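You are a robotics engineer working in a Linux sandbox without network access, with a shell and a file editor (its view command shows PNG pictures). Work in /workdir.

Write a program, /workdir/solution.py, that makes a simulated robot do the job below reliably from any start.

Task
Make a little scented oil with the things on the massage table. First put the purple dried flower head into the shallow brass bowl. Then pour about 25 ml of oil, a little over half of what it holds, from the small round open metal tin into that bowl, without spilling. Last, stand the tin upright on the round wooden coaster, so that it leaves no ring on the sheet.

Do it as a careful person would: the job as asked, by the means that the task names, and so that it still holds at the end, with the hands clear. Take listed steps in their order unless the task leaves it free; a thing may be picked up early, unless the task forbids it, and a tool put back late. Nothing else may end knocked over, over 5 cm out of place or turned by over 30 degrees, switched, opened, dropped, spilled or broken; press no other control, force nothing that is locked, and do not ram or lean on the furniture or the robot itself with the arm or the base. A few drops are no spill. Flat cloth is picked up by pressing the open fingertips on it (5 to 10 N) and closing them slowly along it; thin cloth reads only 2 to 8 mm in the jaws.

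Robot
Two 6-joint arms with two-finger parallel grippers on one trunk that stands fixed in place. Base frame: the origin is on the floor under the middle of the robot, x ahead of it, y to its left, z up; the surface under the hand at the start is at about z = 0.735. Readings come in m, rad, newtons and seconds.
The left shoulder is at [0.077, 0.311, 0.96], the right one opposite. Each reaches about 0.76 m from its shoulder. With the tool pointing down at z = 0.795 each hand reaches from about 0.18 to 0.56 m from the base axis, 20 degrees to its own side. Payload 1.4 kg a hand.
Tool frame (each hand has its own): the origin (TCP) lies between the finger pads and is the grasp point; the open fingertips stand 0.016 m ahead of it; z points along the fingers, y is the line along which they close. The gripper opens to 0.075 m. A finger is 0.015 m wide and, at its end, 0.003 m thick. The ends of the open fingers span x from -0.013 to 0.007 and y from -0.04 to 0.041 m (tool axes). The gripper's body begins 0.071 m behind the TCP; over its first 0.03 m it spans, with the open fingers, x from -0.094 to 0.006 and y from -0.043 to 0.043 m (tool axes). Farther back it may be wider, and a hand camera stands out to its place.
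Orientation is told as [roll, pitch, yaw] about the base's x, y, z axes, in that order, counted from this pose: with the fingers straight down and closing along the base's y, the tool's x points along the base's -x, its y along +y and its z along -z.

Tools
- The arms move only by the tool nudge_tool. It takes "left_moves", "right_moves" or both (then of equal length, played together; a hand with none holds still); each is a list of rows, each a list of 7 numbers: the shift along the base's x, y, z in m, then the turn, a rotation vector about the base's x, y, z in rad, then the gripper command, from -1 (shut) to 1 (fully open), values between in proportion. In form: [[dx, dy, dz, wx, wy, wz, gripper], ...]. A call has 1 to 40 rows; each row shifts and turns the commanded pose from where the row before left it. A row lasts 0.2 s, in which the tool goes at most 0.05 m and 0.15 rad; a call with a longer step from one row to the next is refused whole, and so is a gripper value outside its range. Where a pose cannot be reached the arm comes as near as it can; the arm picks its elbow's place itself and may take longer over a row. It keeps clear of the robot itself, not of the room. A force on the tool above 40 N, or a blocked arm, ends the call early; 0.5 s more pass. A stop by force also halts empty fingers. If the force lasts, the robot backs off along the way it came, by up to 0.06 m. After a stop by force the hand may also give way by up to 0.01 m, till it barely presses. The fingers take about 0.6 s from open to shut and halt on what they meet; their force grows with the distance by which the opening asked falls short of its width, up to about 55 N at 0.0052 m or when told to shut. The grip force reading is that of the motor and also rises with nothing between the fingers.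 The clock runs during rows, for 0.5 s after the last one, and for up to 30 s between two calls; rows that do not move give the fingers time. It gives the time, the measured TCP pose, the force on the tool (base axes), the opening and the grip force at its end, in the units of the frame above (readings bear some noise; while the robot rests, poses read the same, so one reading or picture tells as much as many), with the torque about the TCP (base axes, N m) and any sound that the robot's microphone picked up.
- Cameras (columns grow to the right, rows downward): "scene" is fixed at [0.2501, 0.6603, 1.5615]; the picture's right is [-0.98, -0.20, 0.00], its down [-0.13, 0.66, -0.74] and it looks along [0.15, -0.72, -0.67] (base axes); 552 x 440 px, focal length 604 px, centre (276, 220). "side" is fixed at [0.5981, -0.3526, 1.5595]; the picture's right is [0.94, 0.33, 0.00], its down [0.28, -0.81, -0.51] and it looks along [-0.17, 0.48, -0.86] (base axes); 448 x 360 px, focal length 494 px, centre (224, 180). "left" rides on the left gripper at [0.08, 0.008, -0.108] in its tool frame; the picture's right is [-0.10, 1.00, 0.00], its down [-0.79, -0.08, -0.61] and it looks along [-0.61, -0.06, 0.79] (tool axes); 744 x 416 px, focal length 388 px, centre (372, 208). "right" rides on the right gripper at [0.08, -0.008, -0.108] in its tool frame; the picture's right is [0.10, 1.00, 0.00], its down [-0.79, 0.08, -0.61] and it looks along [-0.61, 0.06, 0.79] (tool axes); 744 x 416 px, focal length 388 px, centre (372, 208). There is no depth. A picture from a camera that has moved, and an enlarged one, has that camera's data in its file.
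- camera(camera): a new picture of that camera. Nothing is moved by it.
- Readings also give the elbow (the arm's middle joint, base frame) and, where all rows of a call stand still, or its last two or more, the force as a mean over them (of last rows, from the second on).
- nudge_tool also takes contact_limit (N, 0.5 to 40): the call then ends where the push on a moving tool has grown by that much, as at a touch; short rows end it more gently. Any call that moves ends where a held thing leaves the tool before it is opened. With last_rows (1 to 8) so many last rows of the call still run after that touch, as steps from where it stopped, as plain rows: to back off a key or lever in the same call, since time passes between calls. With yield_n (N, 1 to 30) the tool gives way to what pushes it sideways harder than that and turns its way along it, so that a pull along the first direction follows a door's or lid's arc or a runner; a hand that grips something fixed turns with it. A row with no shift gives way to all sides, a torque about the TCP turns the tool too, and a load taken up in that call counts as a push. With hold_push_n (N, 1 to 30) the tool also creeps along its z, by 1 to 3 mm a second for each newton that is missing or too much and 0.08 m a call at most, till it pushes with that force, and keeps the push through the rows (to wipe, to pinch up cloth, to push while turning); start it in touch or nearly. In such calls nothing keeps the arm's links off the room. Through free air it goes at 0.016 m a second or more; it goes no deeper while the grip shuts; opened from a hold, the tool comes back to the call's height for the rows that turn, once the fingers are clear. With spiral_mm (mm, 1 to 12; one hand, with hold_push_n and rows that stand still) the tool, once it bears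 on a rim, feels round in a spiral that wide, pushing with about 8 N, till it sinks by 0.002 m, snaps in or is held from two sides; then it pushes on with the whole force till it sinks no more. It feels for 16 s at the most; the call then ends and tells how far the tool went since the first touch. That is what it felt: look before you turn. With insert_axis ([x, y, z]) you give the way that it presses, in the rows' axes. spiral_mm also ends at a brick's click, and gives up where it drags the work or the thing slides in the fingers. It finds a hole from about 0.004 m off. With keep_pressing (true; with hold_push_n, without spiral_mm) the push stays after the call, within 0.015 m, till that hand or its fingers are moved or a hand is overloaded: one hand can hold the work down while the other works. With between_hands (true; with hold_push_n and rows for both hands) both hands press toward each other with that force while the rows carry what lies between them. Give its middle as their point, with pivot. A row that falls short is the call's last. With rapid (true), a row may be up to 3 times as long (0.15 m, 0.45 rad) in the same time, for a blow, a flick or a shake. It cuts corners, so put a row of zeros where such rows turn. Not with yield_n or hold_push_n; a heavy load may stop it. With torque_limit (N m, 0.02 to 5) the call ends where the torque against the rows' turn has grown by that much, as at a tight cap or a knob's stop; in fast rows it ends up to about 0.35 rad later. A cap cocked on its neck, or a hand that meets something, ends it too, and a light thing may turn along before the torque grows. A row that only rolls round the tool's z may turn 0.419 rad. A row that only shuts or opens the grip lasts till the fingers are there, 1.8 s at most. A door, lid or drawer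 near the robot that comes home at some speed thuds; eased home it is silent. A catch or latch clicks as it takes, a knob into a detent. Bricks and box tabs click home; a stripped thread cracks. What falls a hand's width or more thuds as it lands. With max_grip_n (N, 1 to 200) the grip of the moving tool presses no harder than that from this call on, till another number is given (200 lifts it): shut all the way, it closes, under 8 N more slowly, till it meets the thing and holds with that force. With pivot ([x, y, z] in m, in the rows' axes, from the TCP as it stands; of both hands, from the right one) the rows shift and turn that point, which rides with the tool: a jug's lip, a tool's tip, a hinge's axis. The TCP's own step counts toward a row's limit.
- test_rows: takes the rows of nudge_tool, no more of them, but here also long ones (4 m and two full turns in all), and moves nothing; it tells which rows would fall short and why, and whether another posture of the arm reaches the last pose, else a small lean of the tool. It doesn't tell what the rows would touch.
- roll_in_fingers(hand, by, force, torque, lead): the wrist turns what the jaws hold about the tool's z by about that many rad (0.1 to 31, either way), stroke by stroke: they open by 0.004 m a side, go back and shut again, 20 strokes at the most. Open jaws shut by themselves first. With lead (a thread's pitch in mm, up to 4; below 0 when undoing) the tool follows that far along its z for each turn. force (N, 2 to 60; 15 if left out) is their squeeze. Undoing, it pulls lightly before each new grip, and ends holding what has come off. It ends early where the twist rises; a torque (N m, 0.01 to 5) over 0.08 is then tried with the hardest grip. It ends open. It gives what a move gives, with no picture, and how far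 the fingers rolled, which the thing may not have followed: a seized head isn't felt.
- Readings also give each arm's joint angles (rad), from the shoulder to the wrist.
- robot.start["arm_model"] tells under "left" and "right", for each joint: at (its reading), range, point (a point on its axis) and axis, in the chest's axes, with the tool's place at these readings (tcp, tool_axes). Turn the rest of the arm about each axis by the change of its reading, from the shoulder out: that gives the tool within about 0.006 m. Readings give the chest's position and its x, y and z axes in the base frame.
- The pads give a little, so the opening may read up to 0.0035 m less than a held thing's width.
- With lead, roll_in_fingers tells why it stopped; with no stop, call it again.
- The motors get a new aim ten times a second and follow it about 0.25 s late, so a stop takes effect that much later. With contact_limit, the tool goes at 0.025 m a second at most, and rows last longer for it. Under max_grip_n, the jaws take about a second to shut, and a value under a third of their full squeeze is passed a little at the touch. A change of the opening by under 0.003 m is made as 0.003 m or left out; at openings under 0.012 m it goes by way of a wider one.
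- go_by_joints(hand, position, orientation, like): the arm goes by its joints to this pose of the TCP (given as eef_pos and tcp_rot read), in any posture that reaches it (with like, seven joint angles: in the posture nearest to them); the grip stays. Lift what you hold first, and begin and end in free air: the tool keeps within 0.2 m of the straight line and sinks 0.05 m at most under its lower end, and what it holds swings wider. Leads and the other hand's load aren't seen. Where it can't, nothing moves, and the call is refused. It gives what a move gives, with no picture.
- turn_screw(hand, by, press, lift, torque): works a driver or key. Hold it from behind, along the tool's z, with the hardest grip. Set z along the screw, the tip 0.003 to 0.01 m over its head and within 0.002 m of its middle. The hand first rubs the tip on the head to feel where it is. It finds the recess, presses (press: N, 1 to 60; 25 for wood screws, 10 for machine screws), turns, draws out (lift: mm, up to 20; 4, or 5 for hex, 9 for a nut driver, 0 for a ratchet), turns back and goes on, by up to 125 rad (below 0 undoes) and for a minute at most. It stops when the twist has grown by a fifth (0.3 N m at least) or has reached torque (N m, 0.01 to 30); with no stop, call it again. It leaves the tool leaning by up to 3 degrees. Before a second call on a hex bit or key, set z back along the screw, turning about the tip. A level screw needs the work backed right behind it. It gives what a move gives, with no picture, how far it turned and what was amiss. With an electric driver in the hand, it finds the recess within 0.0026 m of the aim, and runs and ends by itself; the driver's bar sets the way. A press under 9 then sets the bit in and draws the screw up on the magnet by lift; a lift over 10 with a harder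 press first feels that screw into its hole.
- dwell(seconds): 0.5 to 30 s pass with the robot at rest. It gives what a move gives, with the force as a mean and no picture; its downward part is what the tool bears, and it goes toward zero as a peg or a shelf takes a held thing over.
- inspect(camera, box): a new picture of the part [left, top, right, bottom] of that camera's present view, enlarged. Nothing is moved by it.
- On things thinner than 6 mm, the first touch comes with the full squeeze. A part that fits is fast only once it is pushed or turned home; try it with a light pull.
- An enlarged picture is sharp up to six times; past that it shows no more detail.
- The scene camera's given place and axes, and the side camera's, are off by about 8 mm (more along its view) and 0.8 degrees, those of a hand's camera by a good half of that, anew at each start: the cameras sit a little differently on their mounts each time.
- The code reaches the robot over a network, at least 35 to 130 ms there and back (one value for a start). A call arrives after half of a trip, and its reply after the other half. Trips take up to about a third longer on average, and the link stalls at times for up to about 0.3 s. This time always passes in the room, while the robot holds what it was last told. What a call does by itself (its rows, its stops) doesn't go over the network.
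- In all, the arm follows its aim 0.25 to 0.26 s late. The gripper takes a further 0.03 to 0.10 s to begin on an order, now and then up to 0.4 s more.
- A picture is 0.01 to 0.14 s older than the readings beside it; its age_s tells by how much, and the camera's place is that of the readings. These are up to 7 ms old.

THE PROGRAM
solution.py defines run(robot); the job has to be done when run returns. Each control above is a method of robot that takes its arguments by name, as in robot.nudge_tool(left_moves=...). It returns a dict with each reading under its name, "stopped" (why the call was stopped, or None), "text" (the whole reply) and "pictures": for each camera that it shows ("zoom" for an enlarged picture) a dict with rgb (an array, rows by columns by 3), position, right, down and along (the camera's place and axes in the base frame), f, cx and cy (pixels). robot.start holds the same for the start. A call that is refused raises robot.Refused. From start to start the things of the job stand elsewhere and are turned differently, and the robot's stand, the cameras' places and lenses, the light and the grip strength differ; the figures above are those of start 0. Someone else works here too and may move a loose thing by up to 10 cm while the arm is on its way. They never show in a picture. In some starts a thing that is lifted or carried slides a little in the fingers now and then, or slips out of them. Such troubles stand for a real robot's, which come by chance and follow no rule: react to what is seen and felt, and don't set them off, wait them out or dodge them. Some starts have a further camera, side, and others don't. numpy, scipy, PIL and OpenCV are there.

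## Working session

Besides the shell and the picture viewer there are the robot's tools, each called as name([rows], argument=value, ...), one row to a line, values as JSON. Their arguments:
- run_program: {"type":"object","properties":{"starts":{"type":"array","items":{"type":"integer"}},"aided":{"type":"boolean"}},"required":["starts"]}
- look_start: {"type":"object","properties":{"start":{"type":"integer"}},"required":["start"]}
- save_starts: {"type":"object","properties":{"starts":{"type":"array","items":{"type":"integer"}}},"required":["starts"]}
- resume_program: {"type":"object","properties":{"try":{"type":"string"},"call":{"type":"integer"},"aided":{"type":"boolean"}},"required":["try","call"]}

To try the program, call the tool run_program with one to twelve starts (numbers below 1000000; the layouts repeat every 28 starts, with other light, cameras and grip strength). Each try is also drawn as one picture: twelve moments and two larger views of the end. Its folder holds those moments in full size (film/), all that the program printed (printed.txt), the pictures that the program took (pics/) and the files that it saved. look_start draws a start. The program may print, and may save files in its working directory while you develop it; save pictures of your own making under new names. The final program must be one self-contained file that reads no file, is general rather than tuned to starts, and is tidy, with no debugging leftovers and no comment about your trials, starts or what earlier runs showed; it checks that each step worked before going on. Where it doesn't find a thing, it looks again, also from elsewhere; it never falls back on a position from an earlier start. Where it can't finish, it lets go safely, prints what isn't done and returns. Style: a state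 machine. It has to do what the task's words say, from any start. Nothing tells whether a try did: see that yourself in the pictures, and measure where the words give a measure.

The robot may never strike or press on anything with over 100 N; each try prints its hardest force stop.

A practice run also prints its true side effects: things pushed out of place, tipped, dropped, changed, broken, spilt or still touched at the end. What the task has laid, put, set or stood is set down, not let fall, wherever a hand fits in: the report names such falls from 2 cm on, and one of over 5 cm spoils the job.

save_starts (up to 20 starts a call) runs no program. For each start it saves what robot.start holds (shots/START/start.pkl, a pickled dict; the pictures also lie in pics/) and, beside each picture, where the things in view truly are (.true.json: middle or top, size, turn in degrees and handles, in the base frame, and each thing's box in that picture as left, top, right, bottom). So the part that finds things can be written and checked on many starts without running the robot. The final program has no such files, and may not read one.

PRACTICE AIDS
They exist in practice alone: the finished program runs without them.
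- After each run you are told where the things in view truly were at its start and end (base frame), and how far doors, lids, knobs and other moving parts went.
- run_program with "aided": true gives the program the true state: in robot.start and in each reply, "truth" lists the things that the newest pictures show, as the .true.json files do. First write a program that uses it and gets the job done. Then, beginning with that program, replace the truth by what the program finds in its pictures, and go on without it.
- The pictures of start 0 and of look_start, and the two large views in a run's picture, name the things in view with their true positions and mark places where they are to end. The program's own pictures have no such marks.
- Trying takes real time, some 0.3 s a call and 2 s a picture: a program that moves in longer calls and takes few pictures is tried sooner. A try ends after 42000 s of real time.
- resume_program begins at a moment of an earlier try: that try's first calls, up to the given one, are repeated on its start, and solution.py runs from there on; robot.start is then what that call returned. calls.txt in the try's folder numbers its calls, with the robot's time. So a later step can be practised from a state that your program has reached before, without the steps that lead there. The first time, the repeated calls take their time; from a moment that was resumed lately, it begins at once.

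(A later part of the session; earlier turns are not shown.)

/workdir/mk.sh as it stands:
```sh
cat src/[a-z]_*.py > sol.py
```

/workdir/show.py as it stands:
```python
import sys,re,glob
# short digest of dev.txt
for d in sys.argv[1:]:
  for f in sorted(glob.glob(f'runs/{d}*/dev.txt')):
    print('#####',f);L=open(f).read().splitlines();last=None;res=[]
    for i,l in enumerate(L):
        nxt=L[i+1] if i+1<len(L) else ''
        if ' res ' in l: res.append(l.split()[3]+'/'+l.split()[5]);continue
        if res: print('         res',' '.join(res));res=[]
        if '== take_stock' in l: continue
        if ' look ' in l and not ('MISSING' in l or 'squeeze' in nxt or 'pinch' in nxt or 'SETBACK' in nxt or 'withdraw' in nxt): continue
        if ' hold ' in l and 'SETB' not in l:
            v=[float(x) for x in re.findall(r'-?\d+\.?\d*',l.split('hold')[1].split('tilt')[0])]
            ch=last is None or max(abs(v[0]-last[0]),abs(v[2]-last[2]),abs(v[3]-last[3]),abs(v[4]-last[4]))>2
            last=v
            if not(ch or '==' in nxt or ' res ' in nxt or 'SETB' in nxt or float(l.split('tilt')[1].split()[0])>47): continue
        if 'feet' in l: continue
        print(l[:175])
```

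View /workdir/runs/062_start36/film.png

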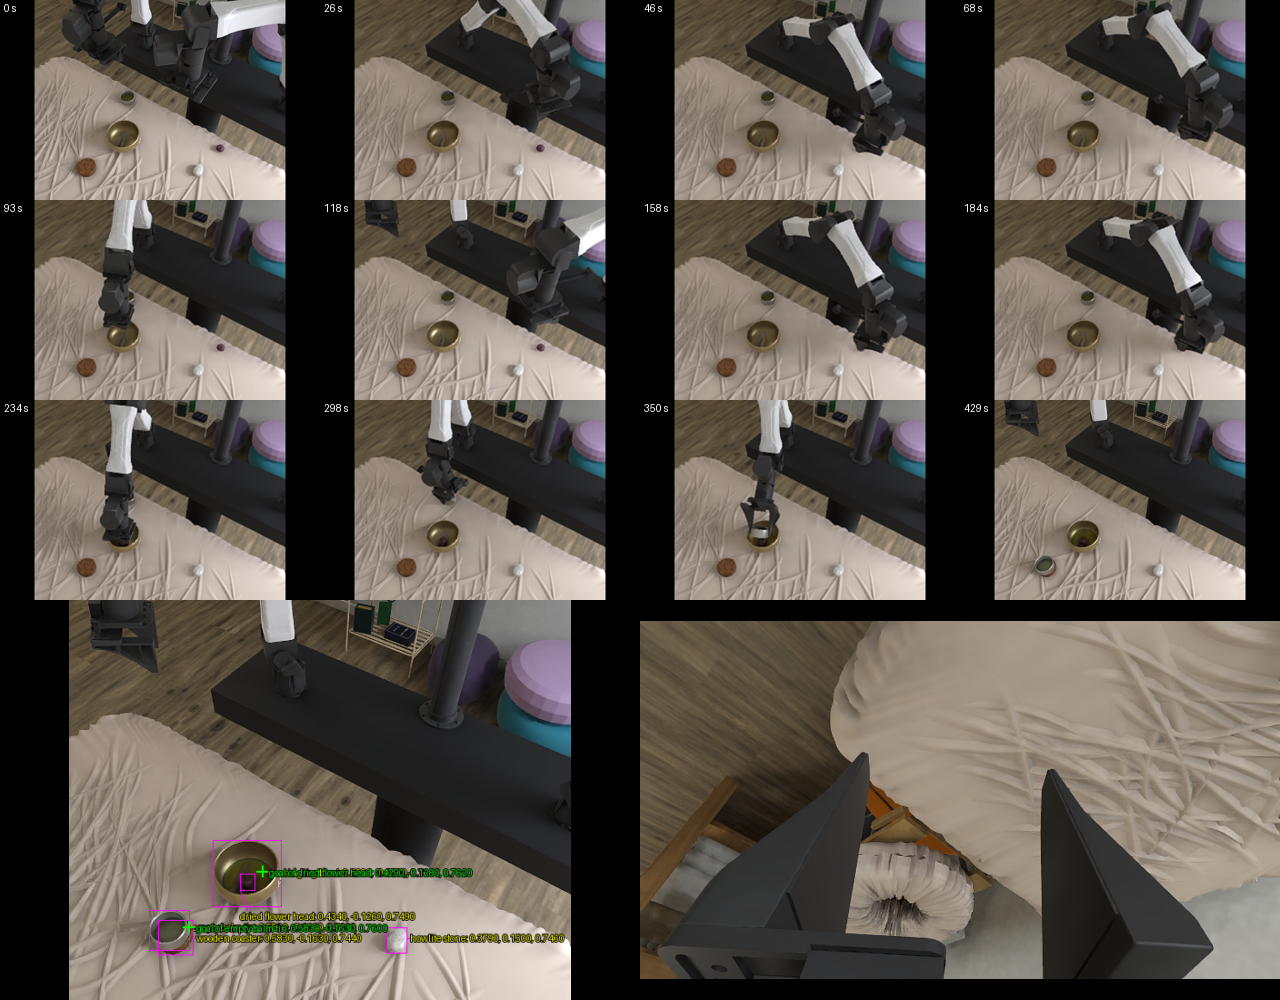

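```bash
cd /workdir && sh mk.sh; cat sol.py dev.py > solution.py
```

```text
(no output)
```

run_program(starts=[35,37,38,41,42,43,44,45,56,58,60,61], aided=true)

```text
start 35: the program ran to its end; ended at 322 s after 232 calls; force stops 0; side effects: none; picture: runs/063_start35/film.png
truly, at the start (base frame, m): dried flower head middle [0.496, -0.009, 0.745], turned -41.0 degrees; singing bowl middle [0.368, -0.132, 0.761], turned -141.0 degrees; empty balm tin middle [0.507, -0.441, 0.748], turned -128.0 degrees; wooden coaster middle [0.567, -0.236, 0.744], turned 72.0 degrees; howlite stone middle [0.54, 0.091, 0.746], turned 0.0 degrees
truly, at the end (base frame, m): dried flower head middle [0.283, -0.183, 0.75], turned -44.0 degrees; singing bowl middle [0.293, -0.174, 0.761], turned -141.0 degrees; empty balm tin middle [0.569, -0.237, 0.766], turned -103.0 degrees; wooden coaster middle [0.567, -0.236, 0.744], turned 72.0 degrees; neck pillow middle [0.31, 0.76, 0.841]; knee bolster middle [0.5, 0.7, 0.85]
Done (about 24 ml poured)

start 37: the program ran to its end; ended at 308 s after 225 calls; force stops 0; side effects: none; picture: runs/063_start37/film.png
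truly, at the start (base frame, m): dried flower head middle [0.394, 0.147, 0.745], turned 150.0 degrees; singing bowl middle [0.39, -0.13, 0.761], turned -52.0 degrees; empty balm tin middle [0.467, -0.39, 0.748], turned 13.0 degrees; wooden coaster middle [0.721, -0.312, 0.744], turned -134.0 degrees; knee bolster middle [0.5, 0.75, 0.85]; neck pillow middle [0.31, 0.81, 0.841]
truly, at the end (base frame, m): dried flower head middle [0.39, -0.13, 0.749], turned 124.0 degrees; singing bowl middle [0.39, -0.13, 0.761], turned -52.0 degrees; empty balm tin middle [0.722, -0.312, 0.766], turned 26.0 degrees; wooden coaster middle [0.721, -0.312, 0.744], turned -134.0 degrees; neck pillow middle [0.31, 0.81, 0.841]; knee bolster middle [0.5, 0.75, 0.85]
truly, parts that move: cradle clamp lever turns from 0 (shut) to 80 (open) degrees: 0 at the start, 0 to 0 on the way, 0 at the end
Done (about 24 ml poured)

start 38: the program ran to its end; ended at 387 s after 261 calls; force stops 0; side effects: none; picture: runs/063_start38/film.png
truly, at the start (base frame, m): dried flower head middle [0.303, 0.274, 0.745], turned -115.0 degrees; singing bowl middle [0.412, -0.022, 0.761], turned -3.0 degrees; empty balm tin middle [0.255, -0.186, 0.748], turned 179.0 degrees; wooden coaster middle [0.578, -0.178, 0.744], turned 117.0 degrees; howlite stone middle [0.469, 0.2, 0.746], turned 0.0 degrees
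truly, at the end (base frame, m): dried flower head middle [0.415, -0.029, 0.749], turned -151.0 degrees; singing bowl middle [0.412, -0.022, 0.761], turned -3.0 degrees; empty balm tin middle [0.579, -0.179, 0.766], turned 99.0 degrees; wooden coaster middle [0.578, -0.178, 0.744], turned 117.0 degrees; neck pillow middle [0.31, 0.81, 0.841]; howlite stone middle [0.469, 0.2, 0.746], turned 0.0 degrees
pick_tin: the right arm stopped: stopped in row 13 (right hand): the held thing left the tool; the commanded pose is now the measured one
Done (about 24 ml poured)

start 41: the program ran to its end; ended at 337 s after 232 calls; force stops 0; side effects: none; picture: runs/063_start41/film.png
truly, at the start (base frame, m): dried flower head middle [0.388, 0.112, 0.745], turned 143.0 degrees; singing bowl middle [0.484, -0.172, 0.761], turned 57.0 degrees; empty balm tin middle [0.341, -0.495, 0.748], turned -108.0 degrees; wooden coaster middle [0.67, -0.42, 0.744], turned -25.0 degrees
truly, at the end (base frame, m): dried flower head middle [0.488, -0.173, 0.749], turned 110.0 degrees; singing bowl middle [0.484, -0.172, 0.761], turned 57.0 degrees; empty balm tin middle [0.672, -0.42, 0.766], turned -82.0 degrees; wooden coaster middle [0.67, -0.42, 0.744], turned -25.0 degrees; neck pillow middle [0.31, 0.76, 0.841]; knee bolster middle [0.5, 0.7, 0.85]
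Done (about 24 ml poured)

start 42: the program ran to its end; ended at 339 s after 234 calls; force stops 0; side effects: none; picture: runs/063_start42/film.png
truly, at the start (base frame, m): dried flower head middle [0.458, 0.162, 0.745], turned 35.0 degrees; singing bowl middle [0.368, -0.163, 0.761], turned -168.0 degrees; empty balm tin middle [0.397, -0.398, 0.748], turned -170.0 degrees; wooden coaster middle [0.663, -0.289, 0.744], turned 2.0 degrees; howlite stone middle [0.49, 0.093, 0.746], turned 0.0 degrees
truly, at the end (base frame, m): dried flower head middle [0.372, -0.169, 0.749], turned 16.0 degrees; singing bowl middle [0.368, -0.163, 0.761], turned -168.0 degrees; empty balm tin middle [0.663, -0.29, 0.766], turned -152.0 degrees; wooden coaster middle [0.663, -0.289, 0.744], turned 2.0 degrees; knee bolster middle [0.45, 0.8, 0.85]; cradle clamp lever middle [0.382, -0.7, 0.653], turned to 0.0 degrees (shut 0.0, open 80.0)
truly, parts that move: cradle clamp lever turns from 0 (shut) to 80 (open) degrees: 0 at the start, 0 to 0 on the way, 0 at the end; face cradle turns from -15 (shut) to 20 (open) degrees: 0 at the start, 0 to 0 on the way, 0 at the end; arm sling turns from -14 (shut) to 14 (open) degrees: 0 at the start, 0 to 0 on the way, 0 at the end
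Done (about 24 ml poured)

start 43: the program ran to its end; ended at 332 s after 237 calls; force stops 0; side effects: none; picture: runs/063_start43/film.png
truly, at the start (base frame, m): dried flower head middle [0.449, 0.418, 0.745], turned 17.0 degrees; singing bowl middle [0.392, 0.129, 0.761], turned -179.0 degrees; empty balm tin middle [0.429, -0.122, 0.748], turned 126.0 degrees; wooden coaster middle [0.602, 0.124, 0.744], turned -137.0 degrees; howlite stone middle [0.49, 0.331, 0.746], turned 0.0 degrees
truly, at the end (base frame, m): dried flower head middle [0.399, 0.122, 0.749], turned -22.0 degrees; singing bowl middle [0.392, 0.129, 0.761], turned -179.0 degrees; empty balm tin middle [0.604, 0.124, 0.766], turned 156.0 degrees; wooden coaster middle [0.602, 0.124, 0.744], turned -137.0 degrees; howlite stone middle [0.49, 0.331, 0.746], turned 0.0 degrees; neck pillow middle [0.26, 0.86, 0.841]; knee bolster middle [0.45, 0.8, 0.85]; cradle clamp lever middle [0.382, -0.7, 0.653], turned to 0.0 degrees (shut 0.0, open 80.0)
truly, parts that move: cradle clamp lever turns from 0 (shut) to 80 (open) degrees: 0 at the start, 0 to 0 on the way, 0 at the end
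Done (about 24 ml poured)

start 44: the program ran to its end; ended at 338 s after 220 calls; force stops 0; side effects: none; picture: runs/063_start44/film.png
truly, at the start (base frame, m): dried flower head middle [0.265, 0.088, 0.745], turned -80.0 degrees; singing bowl middle [0.372, -0.01, 0.761], turned -66.0 degrees; empty balm tin middle [0.276, -0.283, 0.748], turned -16.0 degrees; wooden coaster middle [0.379, -0.256, 0.744], turned 99.0 degrees; howlite stone middle [0.344, 0.15, 0.746], turned 0.0 degrees
truly, at the end (base frame, m): dried flower head middle [0.376, -0.009, 0.749], turned -106.0 degrees; singing bowl middle [0.372, -0.01, 0.761], turned -66.0 degrees; empty balm tin middle [0.381, -0.255, 0.766], turned -74.0 degrees; wooden coaster middle [0.379, -0.256, 0.744], turned 99.0 degrees; neck pillow middle [0.31, 0.76, 0.841]; knee bolster middle [0.5, 0.7, 0.85]; howlite stone middle [0.344, 0.15, 0.746], turned 0.0 degrees
Done (about 24 ml poured)

start 45: the program ran to its end; ended at 339 s after 254 calls; force stops 0; side effects: none; picture: runs/063_start45/film.png
truly, at the start (base frame, m): dried flower head middle [0.444, -0.021, 0.745], turned -20.0 degrees; singing bowl middle [0.561, -0.256, 0.761], turned -87.0 degrees; empty balm tin middle [0.482, -0.423, 0.748], turned 1.0 degrees; wooden coaster middle [0.708, -0.198, 0.744], turned -161.0 degrees
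truly, at the end (base frame, m): dried flower head middle [0.511, -0.199, 0.749], turned -89.0 degrees; singing bowl middle [0.488, -0.199, 0.761], turned -88.0 degrees; empty balm tin middle [0.709, -0.199, 0.766], turned 19.0 degrees; wooden coaster middle [0.708, -0.198, 0.744], turned -161.0 degrees; neck pillow middle [0.36, 0.81, 0.841]; knee bolster middle [0.55, 0.75, 0.85]
truly, parts that move: face cradle turns from -15 (shut) to 20 (open) degrees: 0 at the start, 0 to 0 on the way, 0 at the end
put_flower: the bowl is not where it was
Done (about 24 ml poured)

start 56: the program ran to its end; ended at 345 s after 240 calls; force stops 0; side effects: none; picture: runs/063_start56/film.png
truly, at the start (base frame, m): dried flower head middle [0.487, 0.063, 0.745], turned 71.0 degrees; singing bowl middle [0.376, 0.026, 0.761], turned -120.0 degrees; empty balm tin middle [0.541, -0.117, 0.748], turned -114.0 degrees; wooden coaster middle [0.686, -0.021, 0.744], turned 79.0 degrees; knee bolster middle [0.45, 0.75, 0.85]; neck pillow middle [0.26, 0.81, 0.841]
truly, at the end (base frame, m): dried flower head middle [0.376, 0.024, 0.749], turned 41.0 degrees; singing bowl middle [0.376, 0.026, 0.761], turned -120.0 degrees; empty balm tin middle [0.69, -0.021, 0.766], turned -116.0 degrees; wooden coaster middle [0.686, -0.021, 0.744], turned 79.0 degrees; neck pillow middle [0.26, 0.81, 0.841]; knee bolster middle [0.45, 0.75, 0.85]; cradle clamp lever middle [0.382, -0.75, 0.653], turned to 0.0 degrees (shut 0.0, open 80.0)
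truly, parts that move: ribbon fringe turns from 0 (shut) to 70 (open) degrees: -0 at the start, -0 to -0 on the way, -0 at the end; ribbon fringe turns from 0 (shut) to 70 (open) degrees: -0 at the start, -0 to -0 on the way, -0 at the end; cradle clamp lever turns from 0 (shut) to 80 (open) degrees: 0 at the start, 0 to 0 on the way, 0 at the end
stand_tin: the coaster is no longer in reach with this grip
Done (about 24 ml poured)

start 58: the program ran to its end; ended at 309 s after 220 calls; force stops 0; side effects: none; picture: runs/063_start58/film.png
truly, at the start (base frame, m): dried flower head middle [0.48, 0.075, 0.745], turned 37.0 degrees; singing bowl middle [0.486, -0.123, 0.761], turned 25.0 degrees; empty balm tin middle [0.584, -0.345, 0.748], turned -30.0 degrees; wooden coaster middle [0.624, -0.1, 0.744], turned -56.0 degrees; neck pillow middle [0.36, 0.81, 0.841]; knee bolster middle [0.55, 0.75, 0.85]
truly, at the end (base frame, m): dried flower head middle [0.487, -0.124, 0.749], turned 18.0 degrees; singing bowl middle [0.486, -0.123, 0.761], turned 25.0 degrees; empty balm tin middle [0.622, -0.1, 0.766], turned -6.0 degrees; wooden coaster middle [0.624, -0.1, 0.744], turned -56.0 degrees; neck pillow middle [0.36, 0.81, 0.841]; knee bolster middle [0.55, 0.75, 0.85]
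truly, parts that move: cradle clamp lever turns from 0 (shut) to 80 (open) degrees: 0 at the start, 0 to 0 on the way, 0 at the end
Done (about 24 ml poured)

start 60: the program ran to its end; ended at 347 s after 247 calls; force stops 0; side effects: none; picture: runs/063_start60/film.png
truly, at the start (base frame, m): dried flower head middle [0.359, 0.226, 0.745], turned 51.0 degrees; singing bowl middle [0.383, -0.017, 0.761], turned 162.0 degrees; empty balm tin middle [0.356, -0.191, 0.748], turned -146.0 degrees; wooden coaster middle [0.489, -0.225, 0.744], turned 61.0 degrees; howlite stone middle [0.479, 0.15, 0.746], turned 0.0 degrees
truly, at the end (base frame, m): dried flower head middle [0.39, -0.021, 0.749], turned 21.0 degrees; singing bowl middle [0.383, -0.017, 0.761], turned 162.0 degrees; empty balm tin middle [0.492, -0.224, 0.766], turned -161.0 degrees; wooden coaster middle [0.489, -0.225, 0.744], turned 61.0 degrees; neck pillow middle [0.31, 0.76, 0.841]; knee bolster middle [0.5, 0.7, 0.85]
Done (about 24 ml poured)

start 61: the program ran to its end; ended at 308 s after 222 calls; force stops 0; side effects: none; picture: runs/063_start61/film.png
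truly, at the start (base frame, m): dried flower head middle [0.479, 0.097, 0.745], turned 175.0 degrees; singing bowl middle [0.367, -0.016, 0.761], turned -15.0 degrees; empty balm tin middle [0.384, -0.183, 0.748], turned -121.0 degrees; wooden coaster middle [0.612, -0.153, 0.744], turned -61.0 degrees; neck pillow middle [0.31, 0.76, 0.841]; knee bolster middle [0.5, 0.7, 0.85]; howlite stone middle [0.487, 0.15, 0.746], turned 0.0 degrees
truly, at the end (base frame, m): dried flower head middle [0.383, -0.035, 0.749], turned -131.0 degrees; singing bowl middle [0.367, -0.016, 0.761], turned -15.0 degrees; empty balm tin middle [0.612, -0.153, 0.766], turned -117.0 degrees; wooden coaster middle [0.612, -0.153, 0.744], turned -61.0 degrees; neck pillow middle [0.31, 0.76, 0.841]; knee bolster middle [0.5, 0.7, 0.85]
Done (about 24 ml poured)
```

```bash
cd /workdir && python3 show.py 063 | grep -v 'pinch\|== \|squeeze' | cut -c1-150 | grep -v ' look .*[0-9] *$' | head -220
```

```text
##### runs/063_start35/dev.txt
  8    19 look right t[-10.2   2.7] b[64.  44.7] C[-9.9  2.4] F[-11.5   5.3] z0.6 [ 359. -174.  894.]  MISSING {'bowl'}
 10    22 look right t[-11.5   3.2] b[63.  45.2] C[-11.1   2.7] F[-12.3   5.7] z1.0 [ 436. -208.  842.]  MISSING {'bowl'}
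 43    52 look right t[-11.1   3.2] b[-11.7   3.5] c[-10.8   2.7] F[-12.1   5.3] z1.1 [479.  -8. 754.]  
 75    89 look right t[-11.6   3.6] B[-12.1   3.7] C[-11.3   2.9] z1.1 [ 280. -172.  839.]  
 80    95 look right t[-11.8   3.5] B[-12.4   3.6] C[-11.5   2.9] z1.2 [ 280. -172.  810.]  
 88   104 look right t[-11.7   3.5] B[-12.3   3.5] c[-11.4   2.9] z1.5 [ 279. -172.  773.]  
146   180 look right T[-10.7   2. ] b[-11.4   3.4] c[-10.1   2.5] z2.3 [ 493. -438.  758.] [30.6] 
152   190    hold [-3.3  0.2 -3. ] [17.7 -0.1] tilt 0.6 ml 15 [31.7] ov 20 (1, array([-11.3,   2.6,   2.7])) 0.0572 20.4
152   190    way [0.6 0.3 0. ]
185   236    hold [-3.4  0.2 -2.9] [17.4  0.1] tilt 48.4 ml 18 [31.5] ov 20 (49, array([-12.6,   3.2,   2.9])) 0.0572 20.2
192   256    hold [-3.1  0.3 -3.3] [17.6 -0. ] tilt 0.3 ml 1 [6.8] ov 20 (1, array([-11.5,   3.5,   3. ])) 0.0572 20.2
206   273    hold [-3.2  0.2 -3.2] [17.6  0. ] tilt 0.2 ml 4 [7.] ov 20 (1, array([-11.3,   3.6,   2. ])) 0.0572 20.5
         res 781.1/2.1 781.1/0.9 780.2/1.9 779.0/2.3 779.2/1.3 777.0/1.4 777.1/1.9 777.1/2.6 776.2/3.9 776.2/2.2 776.2/3.4 776.2/4.0
220   288    down [ 555.3 -234.1  776.5] [ 554.2 -234.1  776.1] [-3.8, -0.8, -0.3]
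230   312 look right T[-11.1   2. ] B[-11.5   3.2] c[-10.2   2.4] z2.4 [ 546. -312.  842.] [6.6] 
232   322 ml 31.028374168363936 6.79453448942274 51.81198094259327 0.1924293687778918
##### runs/063_start37/dev.txt
 35    55 look right t[-0.9 -3.1] b[-1.9 -5.1] c[-0.8 -4.6] F[-2.8 -2.6] z0.4 [389. 140. 756.]  
 67    91 look right t[-1.4 -1.8] B[-2.5 -3.6] C[-1.4 -2.9] z0.8 [ 385. -135.  838.]  
 79   103 look right t[-1.7 -0.5] B[-3.  -2.4] C[-1.8 -1.2] z0.8 [ 385. -134.  809.]  
 85   110 look right t[-1.9 -0. ] B[-3.2 -2. ] c[-2.1 -0.7] z0.9 [ 384. -134.  772.]  
131   173 look right t[-2.6 -0.4] b[-2.8 -0.3] c[-2.2  0.3] z0.5 [ 457. -390.  755.]  
137   183    hold [-8.4  0.2  0.7] [46.  -0.2] tilt 1.4 ml 11 [30.6] ov 21 (1, array([-2.8, -0.3, -0.7])) 0.0587 16.7
137   183    way [0.6 0.  0. ]
173   228    hold [-8.2  0.2  0.3] [46.1 -0.1] tilt 50.2 ml 11 [30.6] ov 21 (50, array([-4.5, -1.4,  2. ])) 0.0587 16.2
181   249    hold [-8.2  0.2  0.3] [46.2 -0.1] tilt 0.2 ml 0 [] ov 21 (0, array([-5.4, -0.9, -0.6])) 0.0587 16.5
206   277    hold [-8.2  0.2  0.3] [46.1 -0.1] tilt 0.1 ml 0 [] ov 21 (0, array([-3.2,  2.2,  0.3])) 0.0587 16.3
         res 782.2/2.0 778.8/0.9 778.1/2.1 777.5/1.3 774.9/2.2 773.4/2.3 773.4/3.0 774.4/1.5
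216   288    down [ 713.1 -310.   774.8] [ 712.1 -310.5  774.4] [-6.7, 0.0, 0.2]
224   302 look right t[-1.5  2.8] b[-3.6  0.1] c[-3.   2.1] z0.7 [ 535. -384.  838.]  
225   308 ml 30.575405202402415 6.274946286026052 53.17652888976644 0.0
##### runs/063_start38/dev.txt
 23    35 look left t[-2.9 -2.4] b[-2.4 -3.1] c[-2.8 -3.6] F[-3.  -0.7] z-0.4 [299. 273. 754.]  
 35    48    ODD {'stopped in row 1 (left hand)': 'the held thing left the tool; the commanded pose is now the measured one'} stopped in row 1 (left h
 54    74 look left t[-3.2 -2.2] B[-2.4 -3.3] C[-3. -4.] z-0.3 [410. -23. 841.]  
 59    80 look left t[-3.1 -2.2] B[-2.3 -3.2] C[-2.9 -3.9] z-0.3 [408. -23. 808.]  
 65    88 look left t[-3.1 -2.1] B[-2.3 -3.2] C[-2.9 -3.8] z-0.3 [407. -23. 771.]  
121   181 look right T[-1.6 -2.4] b[-1.  -3.5] c[-1.6 -3.8] z0.1 [ 254. -192.  755.] [30.8] 
125   189    ODD {'stopped in row 13 (right hand)': 'the held thing left the tool; the commanded pose is now the measured one'} stopped in row 13 (rig
125   189 SETBACK pick_tin the right arm stopped: stopped in row 13 (right hand): the held thing left the tool; the commanded pose is now the measured
166   248 look right T[-1.9 -2.8] b[-0.7 -3.4] c[-1.2 -4. ] z0.2 [ 256. -192.  756.] [30.8] 
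172   257    hold [-5.5  0.2 -4.8] [18.1  0.4] tilt 0.1 ml 23 [31.3] ov 22 (0, array([-2.1, -1.8, -0.1])) 0.0593 17.6
172   257    way [1.  0.  3.1]
206   303    hold [-5.5  0.1 -4.7] [18.1  0.5] tilt 48.5 ml 26 [31.3] ov 22 (48, array([-1.3, -4.7, -0.6])) 0.0593 17.9
215   324    hold [-5.4  0.2 -4.8] [18.1  0.4] tilt 0.1 ml 1 [6.8] ov 22 (1, array([-1.5, -3.5,  0.5])) 0.0593 18.1
234   344    hold [-5.2  0.2 -5.1] [18.3  0.4] tilt 0.2 ml 4 [1.1] ov 22 (0, array([-1.3, -3.7,  0.9])) 0.0593 18.1
         res 784.2/1.1 782.3/0.3 781.1/0.3 778.5/1.6 778.1/0.3 776.5/0.5 776.6/0.9 774.8/1.3 773.8/0.9 774.0/0.4 773.5/3.4 773.0/2.8 773.0/2.8 773.0/2
250   360    down [ 574.8 -183.2  777. ] [ 573.2 -183.3  773. ] [-3.9, -0.2, -0.7]
256   370    DETOUR [ 409.4 -220.7  840. ]
260   380 look right T[-1.3 -2.6] b[-0.8 -3.5] c[-1.4 -4.3] z0.3 [ 512. -139.  843.] [6.6] 
261   387 ml 31.028374168363936 6.794534489422737 51.81198094259327 0.19242936877787908
##### runs/063_start41/dev.txt
 45    59 look right t[ 1.3 -2.4] b[ 2.2 -1.1] c[ 3.5 -1.9] F[ 1.1 -0.4] z-0.6 [385. 105. 754.]  
 76    98 look right t[ 1.5 -2.4] B[ 2.2 -1.2] c[ 3.2 -1.7] z-0.6 [ 481. -172.  836.]  
 83   107 look right t[ 1.3 -2.4] B[ 2.  -1.2] c[ 3.  -1.7] z-0.5 [ 483. -174.  807.]  
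 91   116 look right t[ 1.2 -2.2] B[ 1.9 -1.1] c[ 2.8 -1.5] z-0.4 [ 483. -175.  770.]  
134   177 look right T[ 2.5 -0.8] b[ 3.  -0.1] C[ 3.3 -0.4] z0.4 [ 340. -492.  755.] [31.] 
140   187    hold [-8.4  0.1 -1. ] [36.9 -0.1] tilt 0.5 ml 11 [31.] ov 21 (0, array([ 3.7, -1.4,  1. ])) 0.0586 16.3
140   187    way [0.9 0.5 0.3]
176   243    hold [-7.9  0.  -1.6] [37. -0.] tilt 49.4 ml 11 [31.] ov 22 (49, array([ 0.9, -0.4,  0.1])) 0.0586 16.6
190   271    hold [-7.9 -0.  -1.6] [37. -0.] tilt 0.3 ml 0 [] ov 22 (0, array([2.7, 0.4, 0.7])) 0.0586 16.5
214   304    hold [-7.4  0.1 -0.1] [36.2 -0.2] tilt 0.1 ml 0 [] ov 20 (0, array([ 2.4, -0.7,  1.5])) 0.0568 16.3
         res 777.0/2.1 776.8/-0.2 775.4/1.0 775.6/0.6 774.4/1.7 774.8/1.3
222   315    down [ 668.  -420.   775.4] [ 667.1 -419.8  774.8] [-0.6, -0.3, 0.5]
231   330 look right T[ 3.2 -1.1] b[ 2.4 -0.2] c[ 2.7 -0.7] z0.6 [ 600. -307.  844.] [5.7] 
232   337 ml 30.688647443892794 6.388364647473403 52.82827067642074 0.0
##### runs/063_start42/dev.txt
  4     2    DETOUR [ 288.3 -396.8 1003.5]
 35    56 look left t[-2.9  3.4] b[-2.5  2.6] c[-1.7  2. ] F[-3.4  3.7] z0.3 [452. 168. 755.]  
 47    70    ODD {'stopped in row 1 (left hand)': 'the held thing left the tool; the commanded pose is now the measured one'} stopped in row 1 (left h
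 67    96 look left t[-3.3  3.4] B[-2.7  2.8] C[-1.8  1.5] z0.2 [ 365. -158.  840.]  
 76   107 look left t[-3.4  3.5] B[-2.8  2.9] C[-1.9  1.6] z0.2 [ 363. -157.  807.]  
 89   120 look left t[-3.4  3.9] B[-2.8  3.1] C[-2.2  1.8] z0.5 [ 361. -157.  769.]  
138   194 look right T[-9.3  0. ] b[-7.8  0.4] c[-7.1 -2.7] z2.2 [ 382. -396.  757.] [30.8] 
144   205    hold [-8.8  0.5 -1.5] [32.3 -0.1] tilt 1.2 ml 12 [30.8] ov 21 (1, array([-9.9, -0.7,  2.7])) 0.0588 16.1
144   205    way [0.7 0.2 0. ]
183   255    hold [-8.4  0.5 -2. ] [32.8 -0. ] tilt 51.1 ml 12 [30.8] ov 21 (50, array([-9.3,  1.8,  4.1])) 0.0588 15.5
193   279    hold [-8.7  0.5 -1.6] [32.5 -0. ] tilt 0.5 ml 0 [] ov 21 (0, array([-8.4,  1.8,  2.1])) 0.0588 16.1
215   304    hold [-8.5  0.4 -1.8] [33. -0.] tilt 0.3 ml 0 [] ov 21 (1, array([-8.4, -1.6,  3. ])) 0.0588 15.8
         res 781.1/1.2 779.8/2.3 776.8/2.3 775.6/3.6 775.6/1.7 775.6/2.2 775.9/2.9
224   315    down [ 648.7 -293.1  776.7] [ 648.5 -293.3  775.7] [-3.8, 0.5, 0.6]
233   332 look right T[-3.5 -0.1] b[-8.3  0.1] c[-8.2 -3.2] z2.5 [ 605. -233.  842.] [5.9] 
234   339 ml 30.34892071942166 6.048473693226158 53.886519596974466 0.0
##### runs/063_start43/dev.txt
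 46    65 look left t[-2.9 -2.8] b[-2.3 -3.3] c[-1.9 -3.6] F[-4.7 -2.3] z0.9 [441. 414. 753.]  
 63    85    ODD {'stopped in row 1 (left hand)': 'the held thing left the tool; the commanded pose is now the measured one'} stopped in row 1 (left h
 84   110 look left T[-3.5 -2.3] B[-2.4 -3.1] C[-2.2 -3.5] z1.2 [387. 128. 837.] [31.3] 
 91   118 look left T[-3.6 -2.3] B[-2.5 -2.9] C[-2.2 -3.5] z1.4 [387. 128. 810.] [31.3] 
 96   125 look left t[-3.6 -2.3] B[-2.5 -2.8] c[-2.2 -3.5] z1.4 [386. 128. 773.]  
148   194 look left T[-3.  -2.6] b[-2.1 -3.2] c[-1.9 -3.6] z1.3 [ 422. -122.  754.] [31.] 
154   205    hold [-7.8 -0.3 -5.7] [25.1  0.3] tilt 1.3 ml 17 [31.] ov 24 (1, array([-3.5, -2.4,  1.4])) 0.0587 22.2
154   205    way [1.1 0.5 0.3]
194   254    hold [-7.4 -0.3 -6.1] [25.2  0.2] tilt 49.1 ml 20 [26.3] ov 24 (49, array([-3. , -2.1,  2.1])) 0.0587 21.8
201   274    hold [-7.3 -0.3 -6.2] [25.3  0.5] tilt 1.2 ml 1 [2.5] ov 25 (1, array([-2.8, -2. ,  1.8])) 0.0586 21.3
219   294    hold [-7.3 -0.3 -6.2] [25.1  0.4] tilt 0.1 ml 4 [6.3] ov 25 (0, array([-2.8, -3.9,  2.6])) 0.0586 20.9
         res 776.2/1.8 773.0/-0.1 772.5/1.8 772.6/1.6 772.6/0.8
226   303    down [597.  122.7 771.5] [596.3 121.8 772.6] [-1.8, -0.2, 0.8]
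235   320 look left T[-1.9 -3.4] b[-2.2 -3.3] c[-1.6 -3.9] z1.9 [531. 136. 843.] [6.3] 
237   332 ml 30.801889685383173 6.501416119918482 52.4853423965281 0.0
##### runs/063_start44/dev.txt
  1     0 look scene t[2.4 0.8] B[ 6.8 -0.5] c[ 2.7 -0.1] F[6.4 3.2] z-0.0   MISSING {'tin'}
 12    32 look scene t[ 2.3 -3. ] B[ 3.6 -3.3] c[ 2.6 -3.1] F[ 3.3 -1.3] z-0.3   MISSING {'coaster', 'tin'}
 39    56 look right t[ 1.9 -3.6] b[ 3.7 -4.1] c[ 2.3 -3.8] F[ 3.6 -2.4] z-0.6 [268.  83. 754.]  
 51    70    ODD {'stopped in row 1 (right hand)': 'the held thing left the tool; the commanded pose is now the measured one'} stopped in row 1 (right
 70    94 look right t[ 2.3 -4. ] B[ 4.2 -4.5] c[ 2.8 -4.2] z-0.8 [372. -16. 836.]  
 77   102 look right t[ 2.6 -4.1] B[ 4.4 -4.5] c[ 3.1 -4.3] z-0.7 [374. -17. 807.]  
 82   109 look right t[ 2.7 -4.1] B[ 4.6 -4.5] c[ 3.2 -4.3] z-0.8 [374. -18. 771.]  
 96   130    DETOUR [ 397.2 -216.7  893.6]
100   139    DETOUR [ 369.  -167.7  867.4]
104   149    DETOUR [ 391.8 -277.1  839.8]
114   177 look scene t[ 3.1 -2.2] B[ 5.2 -3.3] c[ 3.5 -2.8] z-0.1   MISSING {'coaster', 'tin'}
131   191 look right T[ 3.  -2.3] b[ 5.2 -3.4] c[ 3.4 -2.9] z-0.0 [ 278. -288.  755.] [30.8] 
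138   202    hold [-4.1  0.6 -6.1] [13.4  0.4] tilt 0.3 ml 15 [31.] ov 23 (0, array([ 2.6, -1.2, -0.5])) 0.0588 15.8
138   202    way [1.  0.  3.1]
169   247    hold [-3.9  0.6 -6.1] [13.4  0.5] tilt 49.2 ml 18 [31.3] ov 23 (49, array([ 3.4, -3.3, -1.8])) 0.0588 15.2
178   269    hold [-4.1  0.6 -5.9] [13.1  0.5] tilt 0.6 ml 1 [-0.9] ov 23 (0, array([ 3.7, -2.3, -0.4])) 0.0588 15.6
181   278 look scene B[ 4.9 -3.3] c[ 3.5 -2.9] z-0.0   MISSING {'coaster'}
198   292    hold [-3.8  0.5 -6.3] [13.3  0.4] tilt 0.3 ml 4 [6.3] ov 23 (1, array([ 3.5, -2.5,  0. ])) 0.0588 15.3
         res 777.5/0.8 774.6/1.6 774.6/1.5 773.1/1.6 772.6/2.0 772.2/2.7 771.9/4.9 771.9/6.0
208   303    down [ 382.4 -258.5  772.3] [ 380.1 -259.8  771.9] [-0.5, -0.7, 0.8]
218   327 look right T[ 3.7 -2.6] B[ 4.9 -3.1] c[ 3.5 -2.8] z-0.0 [ 378. -277.  893.] [7.5] 
220   338 ml 30.801889685383173 7.134261213893876 52.4853423965281 1.8358568486539337
##### runs/063_start45/dev.txt
 40    55 look right t[-3.9  1.7] b[-4.2  0.9] c[-3.7  1.6] F[-6.9  2.8] z0.3 [435. -20. 754.]  
 57    73    ODD {'stopped in row 1 (right hand)': 'the held thing left the tool; the commanded pose is now the measured one'} stopped in row 1 (right
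 62    78    ODD {'stopped in row 1 (right hand)': 'the held thing left the tool; the commanded pose is now the measured one'} stopped in row 1 (right
 82   103 look right t[-3.9  0.9] b[-4.1 -0.4] c[-3.   0.9] z-0.1 [ 552. -255.  836.]  
 82   103 SETBACK put_flower the bowl is not where it was
 93   113 look right t[-4.4  3. ] B[-4.7  2.5] c[-3.7  2.5] z0.2 [ 479. -201.  836.]  
105   125 look right t[-5.1  3. ] B[-5.4  2.3] c[-4.3  2.5] z0.5 [ 481. -197.  808.]  
118   138 look right t[-5.3  3.4] B[-5.6  2.9] c[-4.6  2.8] z0.7 [ 479. -198.  770.]  
166   206 look right t[-6.1  1.9] b[-6.2  3.1] C[-5.4  2.5] z0.9 [ 471. -419.  755.]  
173   216    hold [-9.6  0.5 -1.5] [43.9 -0. ] tilt 1.6 ml 12 [30.8] ov 24 (1, array([-5.9,  2. ,  1. ])) 0.0592 18.3
173   216    way [ 0.8 -0.5  0. ]
178   223    hold [-6.7  0.4 -3.4] [42.5  0.1] tilt 0.7 ml 12 [30.8] ov 20 (1, array([-6. ,  1.6,  1.6])) 0.0588 16.3
203   257    hold [-6.2  0.4 -4.1] [42.6  0. ] tilt 49.6 ml 12 [30.8] ov 19 (49, array([-7.5,  2.6,  1.5])) 0.0587 15.7
217   283    hold [-6.2  0.4 -4. ] [42.6  0.1] tilt 0.5 ml 0 [] ov 20 (0, array([-7.2,  2.8,  1.3])) 0.0587 16.1
233   302    hold [-6.4  0.4 -3.7] [42.5  0.1] tilt 0.3 ml 0 [] ov 20 (0, array([-5.8,  2.4,  0.6])) 0.0587 15.8
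         res 777.6/1.6 776.2/1.9 776.8/2.2 774.2/0.8 773.8/2.1 774.1/1.6 773.1/3.1 773.7/2.6
243   312    down [ 701.1 -197.3  773.4] [ 700.1 -196.6  773.6] [-4.7, -0.6, 0.4]
246   319    DETOUR [ 499.5 -265.8  838.8]
253   332 look right T[-4.   2.8] b[-6.   2.4] c[-5.1  2.1] z1.3 [ 630. -177.  847.] [5.7] 
254   339 ml 30.688647443892794 6.388364647473403 52.82827067642074 0.0
##### runs/063_start56/dev.txt
 38    51 look left t[8.4 1. ] b[9.6 2.2] c[ 9.1 -0.4] F[9.6 0.8] z0.4 [493.  64. 755.]  
 72    89 look left T[8.1 2. ] B[9.  3.1] C[9.2 1.3] z0.3 [385.  34. 836.] [31.] 
 79    98 look left T[8.1 2.3] B[9.  3.4] C[9.3 1.6] z0.2 [383.  32. 808.] [31.] 
 85   105 look left t[8.1 2.3] B[8.9 3.5] C[9.3 1.5] z0.2 [384.  31. 772.]  
130   187 look right t[9.5 0.4] b[10.1  1. ] c[10.6 -0.1] z0.7 [ 544. -119.  754.]  
136   197    hold [-9.4 -0.4  1.1] [53.4  0.2] tilt 1.7 ml 16 [30.3] ov 20 (1, array([ 9.6, -0.9,  1.1])) 0.0586 16.1
136   197    way [0.6 0.  0. ]
160   225    hold [-9.6 -0.3  1.1] [52.1  0.1] tilt 12.7 ml 16 [30.3] ov 21 (13, array([10.5, -0.9,  1.7])) 0.0586 16.1
172   244    hold [-9.9 -0.2  2.6] [55.4  0.5] tilt 52.6 ml 16 [30.3] ov 21 (50, array([11.5, -1.5,  0.9])) 0.0586 16.5
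181   266    hold [-10.   -0.2   2. ] [52.   0.2] tilt 3.3 ml 0 [] ov 22 (3, array([10.2,  0.2, -0.3])) 0.0586 16.4
197   287    hold [-7.9 -0.7 -1.5] [51.8  0. ] tilt 0.5 ml 0 [] ov 19 (1, array([4.1, 2. , 2.8])) 0.0574 16.7
197   287 SETBACK stand_tin the coaster is no longer in reach with this grip
198   290    DETOUR [582.5 -67.7 835. ]
204   298    hold [-9.2 -0.2  1.1] [51.5 -0. ] tilt 4.4 ml 0 [] ov 21 (4, array([10.2, -1.2,  0.1])) 0.0574 16.0
219   312    hold [-9.3 -0.3  1.1] [51.3 -0. ] tilt 4.7 ml 0 [] ov 21 (4, array([10.8, -3. , -0. ])) 0.0574 16.2
         res 780.2/0.0 778.9/1.3 775.9/3.3 776.6/1.0 774.9/1.6 773.9/3.4 773.3/2.0 773.5/1.2 773.6/2.2
230   325    down [694.1 -26.2 774. ] [692.7 -25.5 773.7] [1.8, 0.2, -0.5]
239   336 look right T[11.4 -0.2] b[10.4  0.7] c[ 9.4 -1.5] f[484. 663.] z-0.1 [548. -16. 897.] [7.2] 
240   344 ml 30.915131926873556 7.247503455384259 52.14716708893186 1.8115722311072164
##### runs/063_start58/dev.txt
 37    51 look right t[ 0.1 -0.4] b[ 1.3 -0.7] c[ 0.8 -0.8] F[-0.4 -0.6] z0.4 [476.  71. 756.]  
 69    88 look right t[-0.2 -0.7] B[ 0.9 -0.9] C[ 0.4 -1.1] z0.4 [ 483. -123.  836.]  
 82   101 look right t[-0.  -0.5] B[ 1.2 -0.8] c[ 0.6 -1. ] z0.4 [ 483. -127.  807.]  
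 89   110 look right t[ 0.  -0.2] B[ 1.2 -0.4] c[ 0.7 -0.8] z0.5 [ 485. -126.  772.]  
137   173 look right T[ 0.4 -1.2] b[ 1.4 -0. ] c[ 1.3 -0.9] z0.3 [ 580. -346.  755.] [30.8] 
143   183    hold [-6.6  0.2 -2.9] [32.5 -0.5] tilt 1.5 ml 15 [30.8] ov 22 (1, array([0.9, 0.6, 1.5])) 0.0591 20.0
143   183    way [1.  0.8 0.3]
178   234    hold [-6.   0.1 -3.8] [32.7 -0.6] tilt 49.0 ml 15 [30.8] ov 24 (49, array([-0.6, -0.9,  1.1])) 0.0589 19.9
189   258    hold [-6.1  0.1 -3.6] [32.5 -0.5] tilt 0.7 ml 0 [] ov 23 (0, array([ 0.9, -0.4,  0.3])) 0.0589 19.6
204   277    hold [-6.2  0.1 -3.4] [32.4 -0.4] tilt 0.1 ml 0 [] ov 23 (0, array([ 0.9, -0.5,  2.2])) 0.0589 20.1
         res 774.2/0.3 774.2/2.0 774.3/2.1 774.5/1.5
210   285    down [ 620.5 -102.2  774.7] [ 622.1 -102.3  774.4] [-2.5, -1.0, 1.1]
219   302 look right T[1.1 0.8] b[ 1.3 -0.4] c[ 1.  -0.9] z0.3 [ 557. -132.  844.] [6.1] 
220   309 ml 30.801889685383173 6.501416119918482 52.4853423965281 0.0
##### runs/063_start60/dev.txt
  6     2    DETOUR [ 295.6 -325.9 1003.8]
 32    55 look left t[-4.4  0.2] b[-4.1 -0.4] c[-3.7  0. ] F[-6.  -0.4] z-0.1 [351. 225. 755.]  
 59    87 look left T[-5.1  1.2] B[-4.3  0.4] c[-4.5  0.7] z0.4 [380. -14. 839.] [31.] 
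 73   100 look left T[-4.8  1. ] B[-4.2  0.2] c[-4.4  0.7] z0.3 [376. -15. 807.] [31.3] 
 86   113 look left T[-4.8  1. ] B[-4.2  0.1] c[-4.4  0.7] z0.3 [377. -15. 771.] [31.3] 
113   154    DETOUR [ 352.1 -166.2  895.6]
145   199 look right T[-7.6  0.3] b[-7.1 -0.2] C[-7.3  0. ] z0.2 [ 346. -192.  756.] [30.8] 
151   209    hold [-3.8  0.1 -4.8] [13.5  0.2] tilt 0.3 ml 21 [26.7] ov 21 (0, array([-7.7, -0.2, -0.6])) 0.0592 16.0
151   209    way [0.9 0.  3.1]
193   258    hold [-3.   0.1 -4.9] [13.2  0.2] tilt 49.4 ml 24 [31.] ov 21 (50, array([-7.1, -1.7, -1.4])) 0.0587 15.6
203   281    hold [-3.   0.1 -5. ] [13.1  0.3] tilt 0.4 ml 1 [6.1] ov 22 (0, array([-8.6,  0.6, -1. ])) 0.0587 16.0
223   303    hold [-2.8  0.1 -5.3] [13.4  0.2] tilt 0.2 ml 4 [6.1] ov 22 (0, array([-8.4, -0.6, -0.6])) 0.0587 15.9
         res 779.6/1.3 778.1/1.4 778.1/1.4 777.0/0.5 774.9/1.5 774.6/1.6 773.6/2.5 772.8/3.0 772.8/3.3 772.8/3.6
235   316    down [ 482.4 -225.5  773.3] [ 479.1 -225.5  772.8] [2.1, 0.1, 0.9]
245   336 look right T[-7.5 -0.4] b[-7.4 -0.2] c[-7.6 -0.2] z0.4 [ 467. -299.  837.] [6.3] 
247   347 ml 30.801889685383173 6.501416119918482 52.4853423965281 0.0
##### runs/063_start61/dev.txt
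 29    39 look left t[-2.4 -2.6] b[-2.6 -3.5] c[-1.7 -1.9] F[-2.  -1.1] z1.8 [476.  98. 757.]  
 41    52    ODD {'stopped in row 1 (left hand)': 'the held thing left the tool; the commanded pose is now the measured one'} stopped in row 1 (left h
 61    75 look left t[-2.2 -2.4] B[-2.3 -3.5] c[-1.5 -1.7] z1.8 [362. -17. 837.]  
 67    82 look left t[-2.1 -2.3] B[-2.2 -3.4] c[-1.5 -1.6] z1.8 [362. -17. 810.]  
 73    90 look left t[-2.  -2.2] B[-2.1 -3.3] c[-1.5 -1.6] z1.8 [363. -17. 774.]  
129   168 look right T[-2.3 -3.6] b[-2.6 -4.1] C[-1.7 -2.8] z1.7 [ 378. -187.  757.] [31.3] 
135   177    hold [-6.4 -0.2 -3.3] [27.7  0.1] tilt 1.6 ml 17 [31.5] ov 22 (2, array([-2.4, -2.6,  3. ])) 0.059 20.5
135   177    way [0.9 0.6 0.3]
170   225    hold [-6.3 -0.1 -3.3] [28. -0.] tilt 49.6 ml 17 [31.5] ov 22 (49, array([-3.6, -4.4,  3.2])) 0.059 21.2
181   248    hold [-6.3 -0.1 -3.4] [27.6  0.1] tilt 1.0 ml 0 [] ov 22 (1, array([-2.6, -3.7,  2.1])) 0.059 20.3
204   274    hold [-6.2 -0.1 -3.4] [27.6  0.2] tilt 0.1 ml 0 [] ov 22 (0, array([-3.1, -2.3,  2.1])) 0.059 20.9
         res 779.6/1.1 778.5/1.2 775.2/1.2 775.2/1.6 775.2/2.5 775.2/1.0
212   283    down [ 604.8 -156.7  775.8] [ 605.8 -157.2  775.2] [-7.0, -1.7, 0.3]
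221   301 look right T[-2.  -3.1] b[-3.  -3.6] c[-2.  -2.8] z1.7 [ 542. -182.  844.] [5.9] 
222   308 ml 30.801889685383173 6.501416119918482 52.4853423965281 0.0
```

View /workdir/runs/063_start35/film.png

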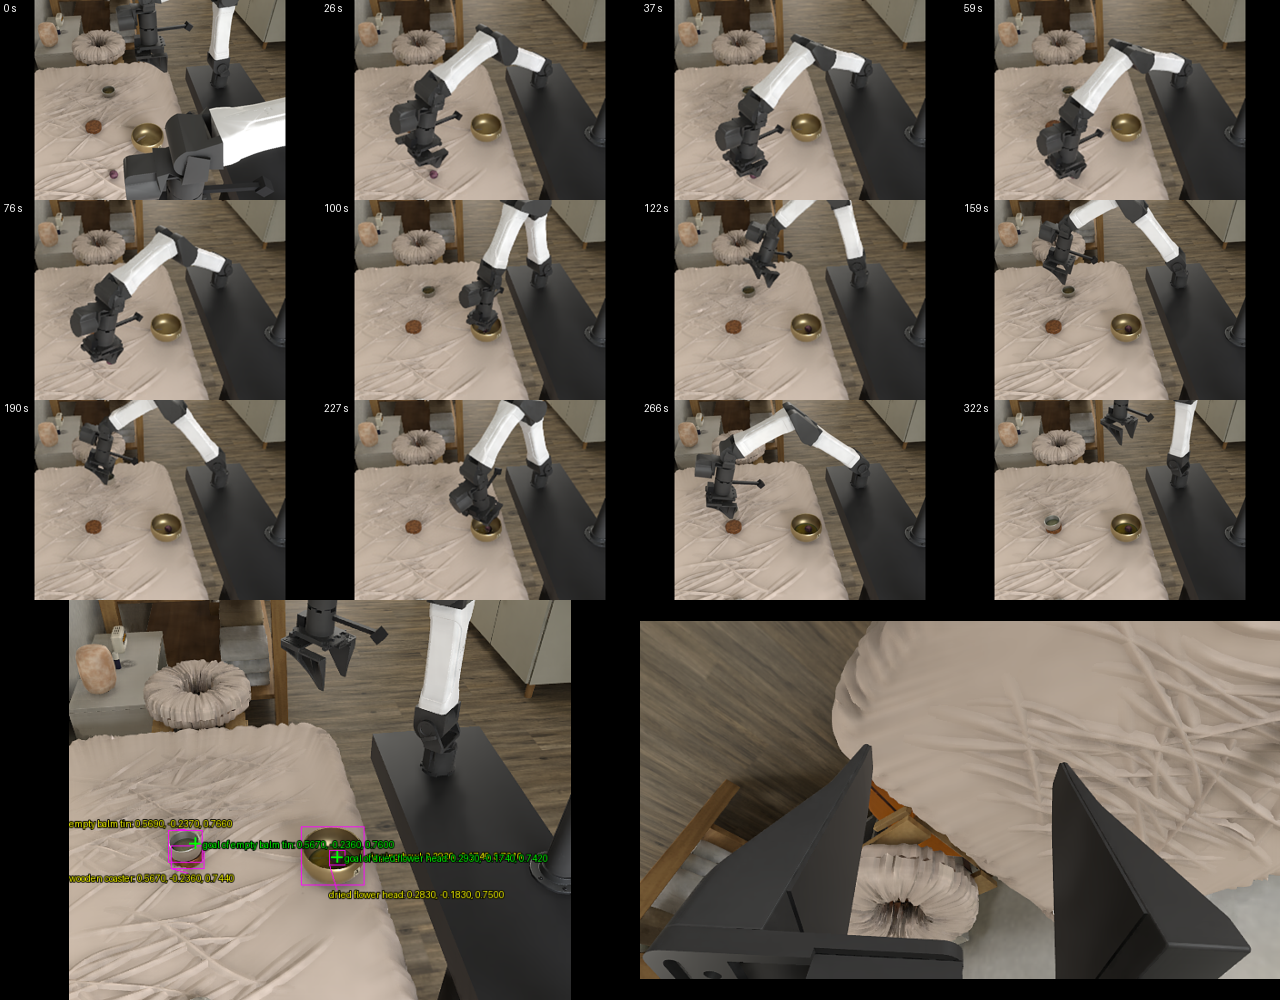

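```bash
cd /workdir && ls runs/063_start44/pics | grep scene; cat mont.py; cat pics.py; grep -n 'look scene\|look side' runs/063_start44/dev.txt | cut -c1-150
```

```text
000_scene.json
000_scene.png
016_scene.json
016_scene.png
080_scene.json
080_scene.png
136_scene.json
136_scene.png
164_scene.json
164_scene.png
209_scene.json
209_scene.png
import sys
from PIL import Image,ImageDraw
def mont(files,out,cols=3,scale=1.0,labels=None):
    ims=[Image.open(f).convert('RGB') if isinstance(f,str) else f for f in files]
    w=int(max(i.width for i in ims)*scale);h=int(max(i.height for i in ims)*scale)
    rows=(len(ims)+cols-1)//cols
    M=Image.new('RGB',(w*cols,h*rows))
    for k,i in enumerate(ims):
        i=i.resize((int(i.width*scale),int(i.height*scale)),Image.LANCZOS)
        ImageDraw.Draw(i).text((3,3),labels[k] if labels else (files[k][-40:] if isinstance(files[k],str) else str(k)),fill=(0,255,0))
        M.paste(i,((k%cols)*w,(k//cols)*h))
    M.save(out)
if __name__=='__main__':
    mont(sys.argv[4:],sys.argv[1],int(sys.argv[2]),float(sys.argv[3]))
import glob
def pics(run):
    L=open(f'runs/{run}/calls.txt').read().splitlines()
    calls=[int(l.split()[0]) for l in L if l.split()[-1] in('camera','inspect')]
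    F=[f for f in sorted(glob.glob(f'runs/{run}/pics/*.png')) if '/000_' not in f]
    assert len(F)==len(calls),(len(F),len(calls))
    return dict(zip(calls,F))
3:  1     0 look scene t[2.4 0.8] B[ 6.8 -0.5] c[ 2.7 -0.1] F[6.4 3.2] z-0.0   MISSING {'tin'}
4:  2     0 look side T[ 4.3 -0.3] B[ 6.7 -0.7] C[ 4.7 -0.7] F[6.2 1.9] z-0.3  [30.1] 
10: 12    32 look scene t[ 2.3 -3. ] B[ 3.6 -3.3] c[ 2.6 -3.1] F[ 3.3 -1.3] z-0.3   MISSING {'coaster', 'tin'}
11: 14    32 look side T[ 2. -3.] B[ 3.5 -3.2] C[ 2.5 -3.1] F[ 3.3 -1.4] z-0.3  [30.3] 
26: 67    94 look scene t[ 1.9 -3.6] B[ 3.7 -4.1] c[ 2.4 -3.9] z-0.6   
27: 69    94 look side T[ 2.  -3.7] B[ 3.8 -4.1] C[ 2.5 -3.9] z-0.6  [30.3] 
48:114   177 look scene t[ 3.1 -2.2] B[ 5.2 -3.3] c[ 3.5 -2.8] z-0.1   MISSING {'coaster', 'tin'}
49:116   177 look side T[ 3.2 -2.3] B[ 5.3 -3.3] C[ 3.5 -2.8] z-0.1  [30.1] 
61:140   211 look scene B[ 5.2 -3.4] c[ 3.5 -3. ] z0.0   
62:141   211 look side B[ 5.2 -3.4] C[ 3.5 -3. ] z0.0   
83:181   278 look scene B[ 4.9 -3.3] c[ 3.5 -2.9] z-0.0   MISSING {'coaster'}
84:182   278 look side B[ 4.9 -3.2] C[ 3.5 -2.9] z-0.0   
```

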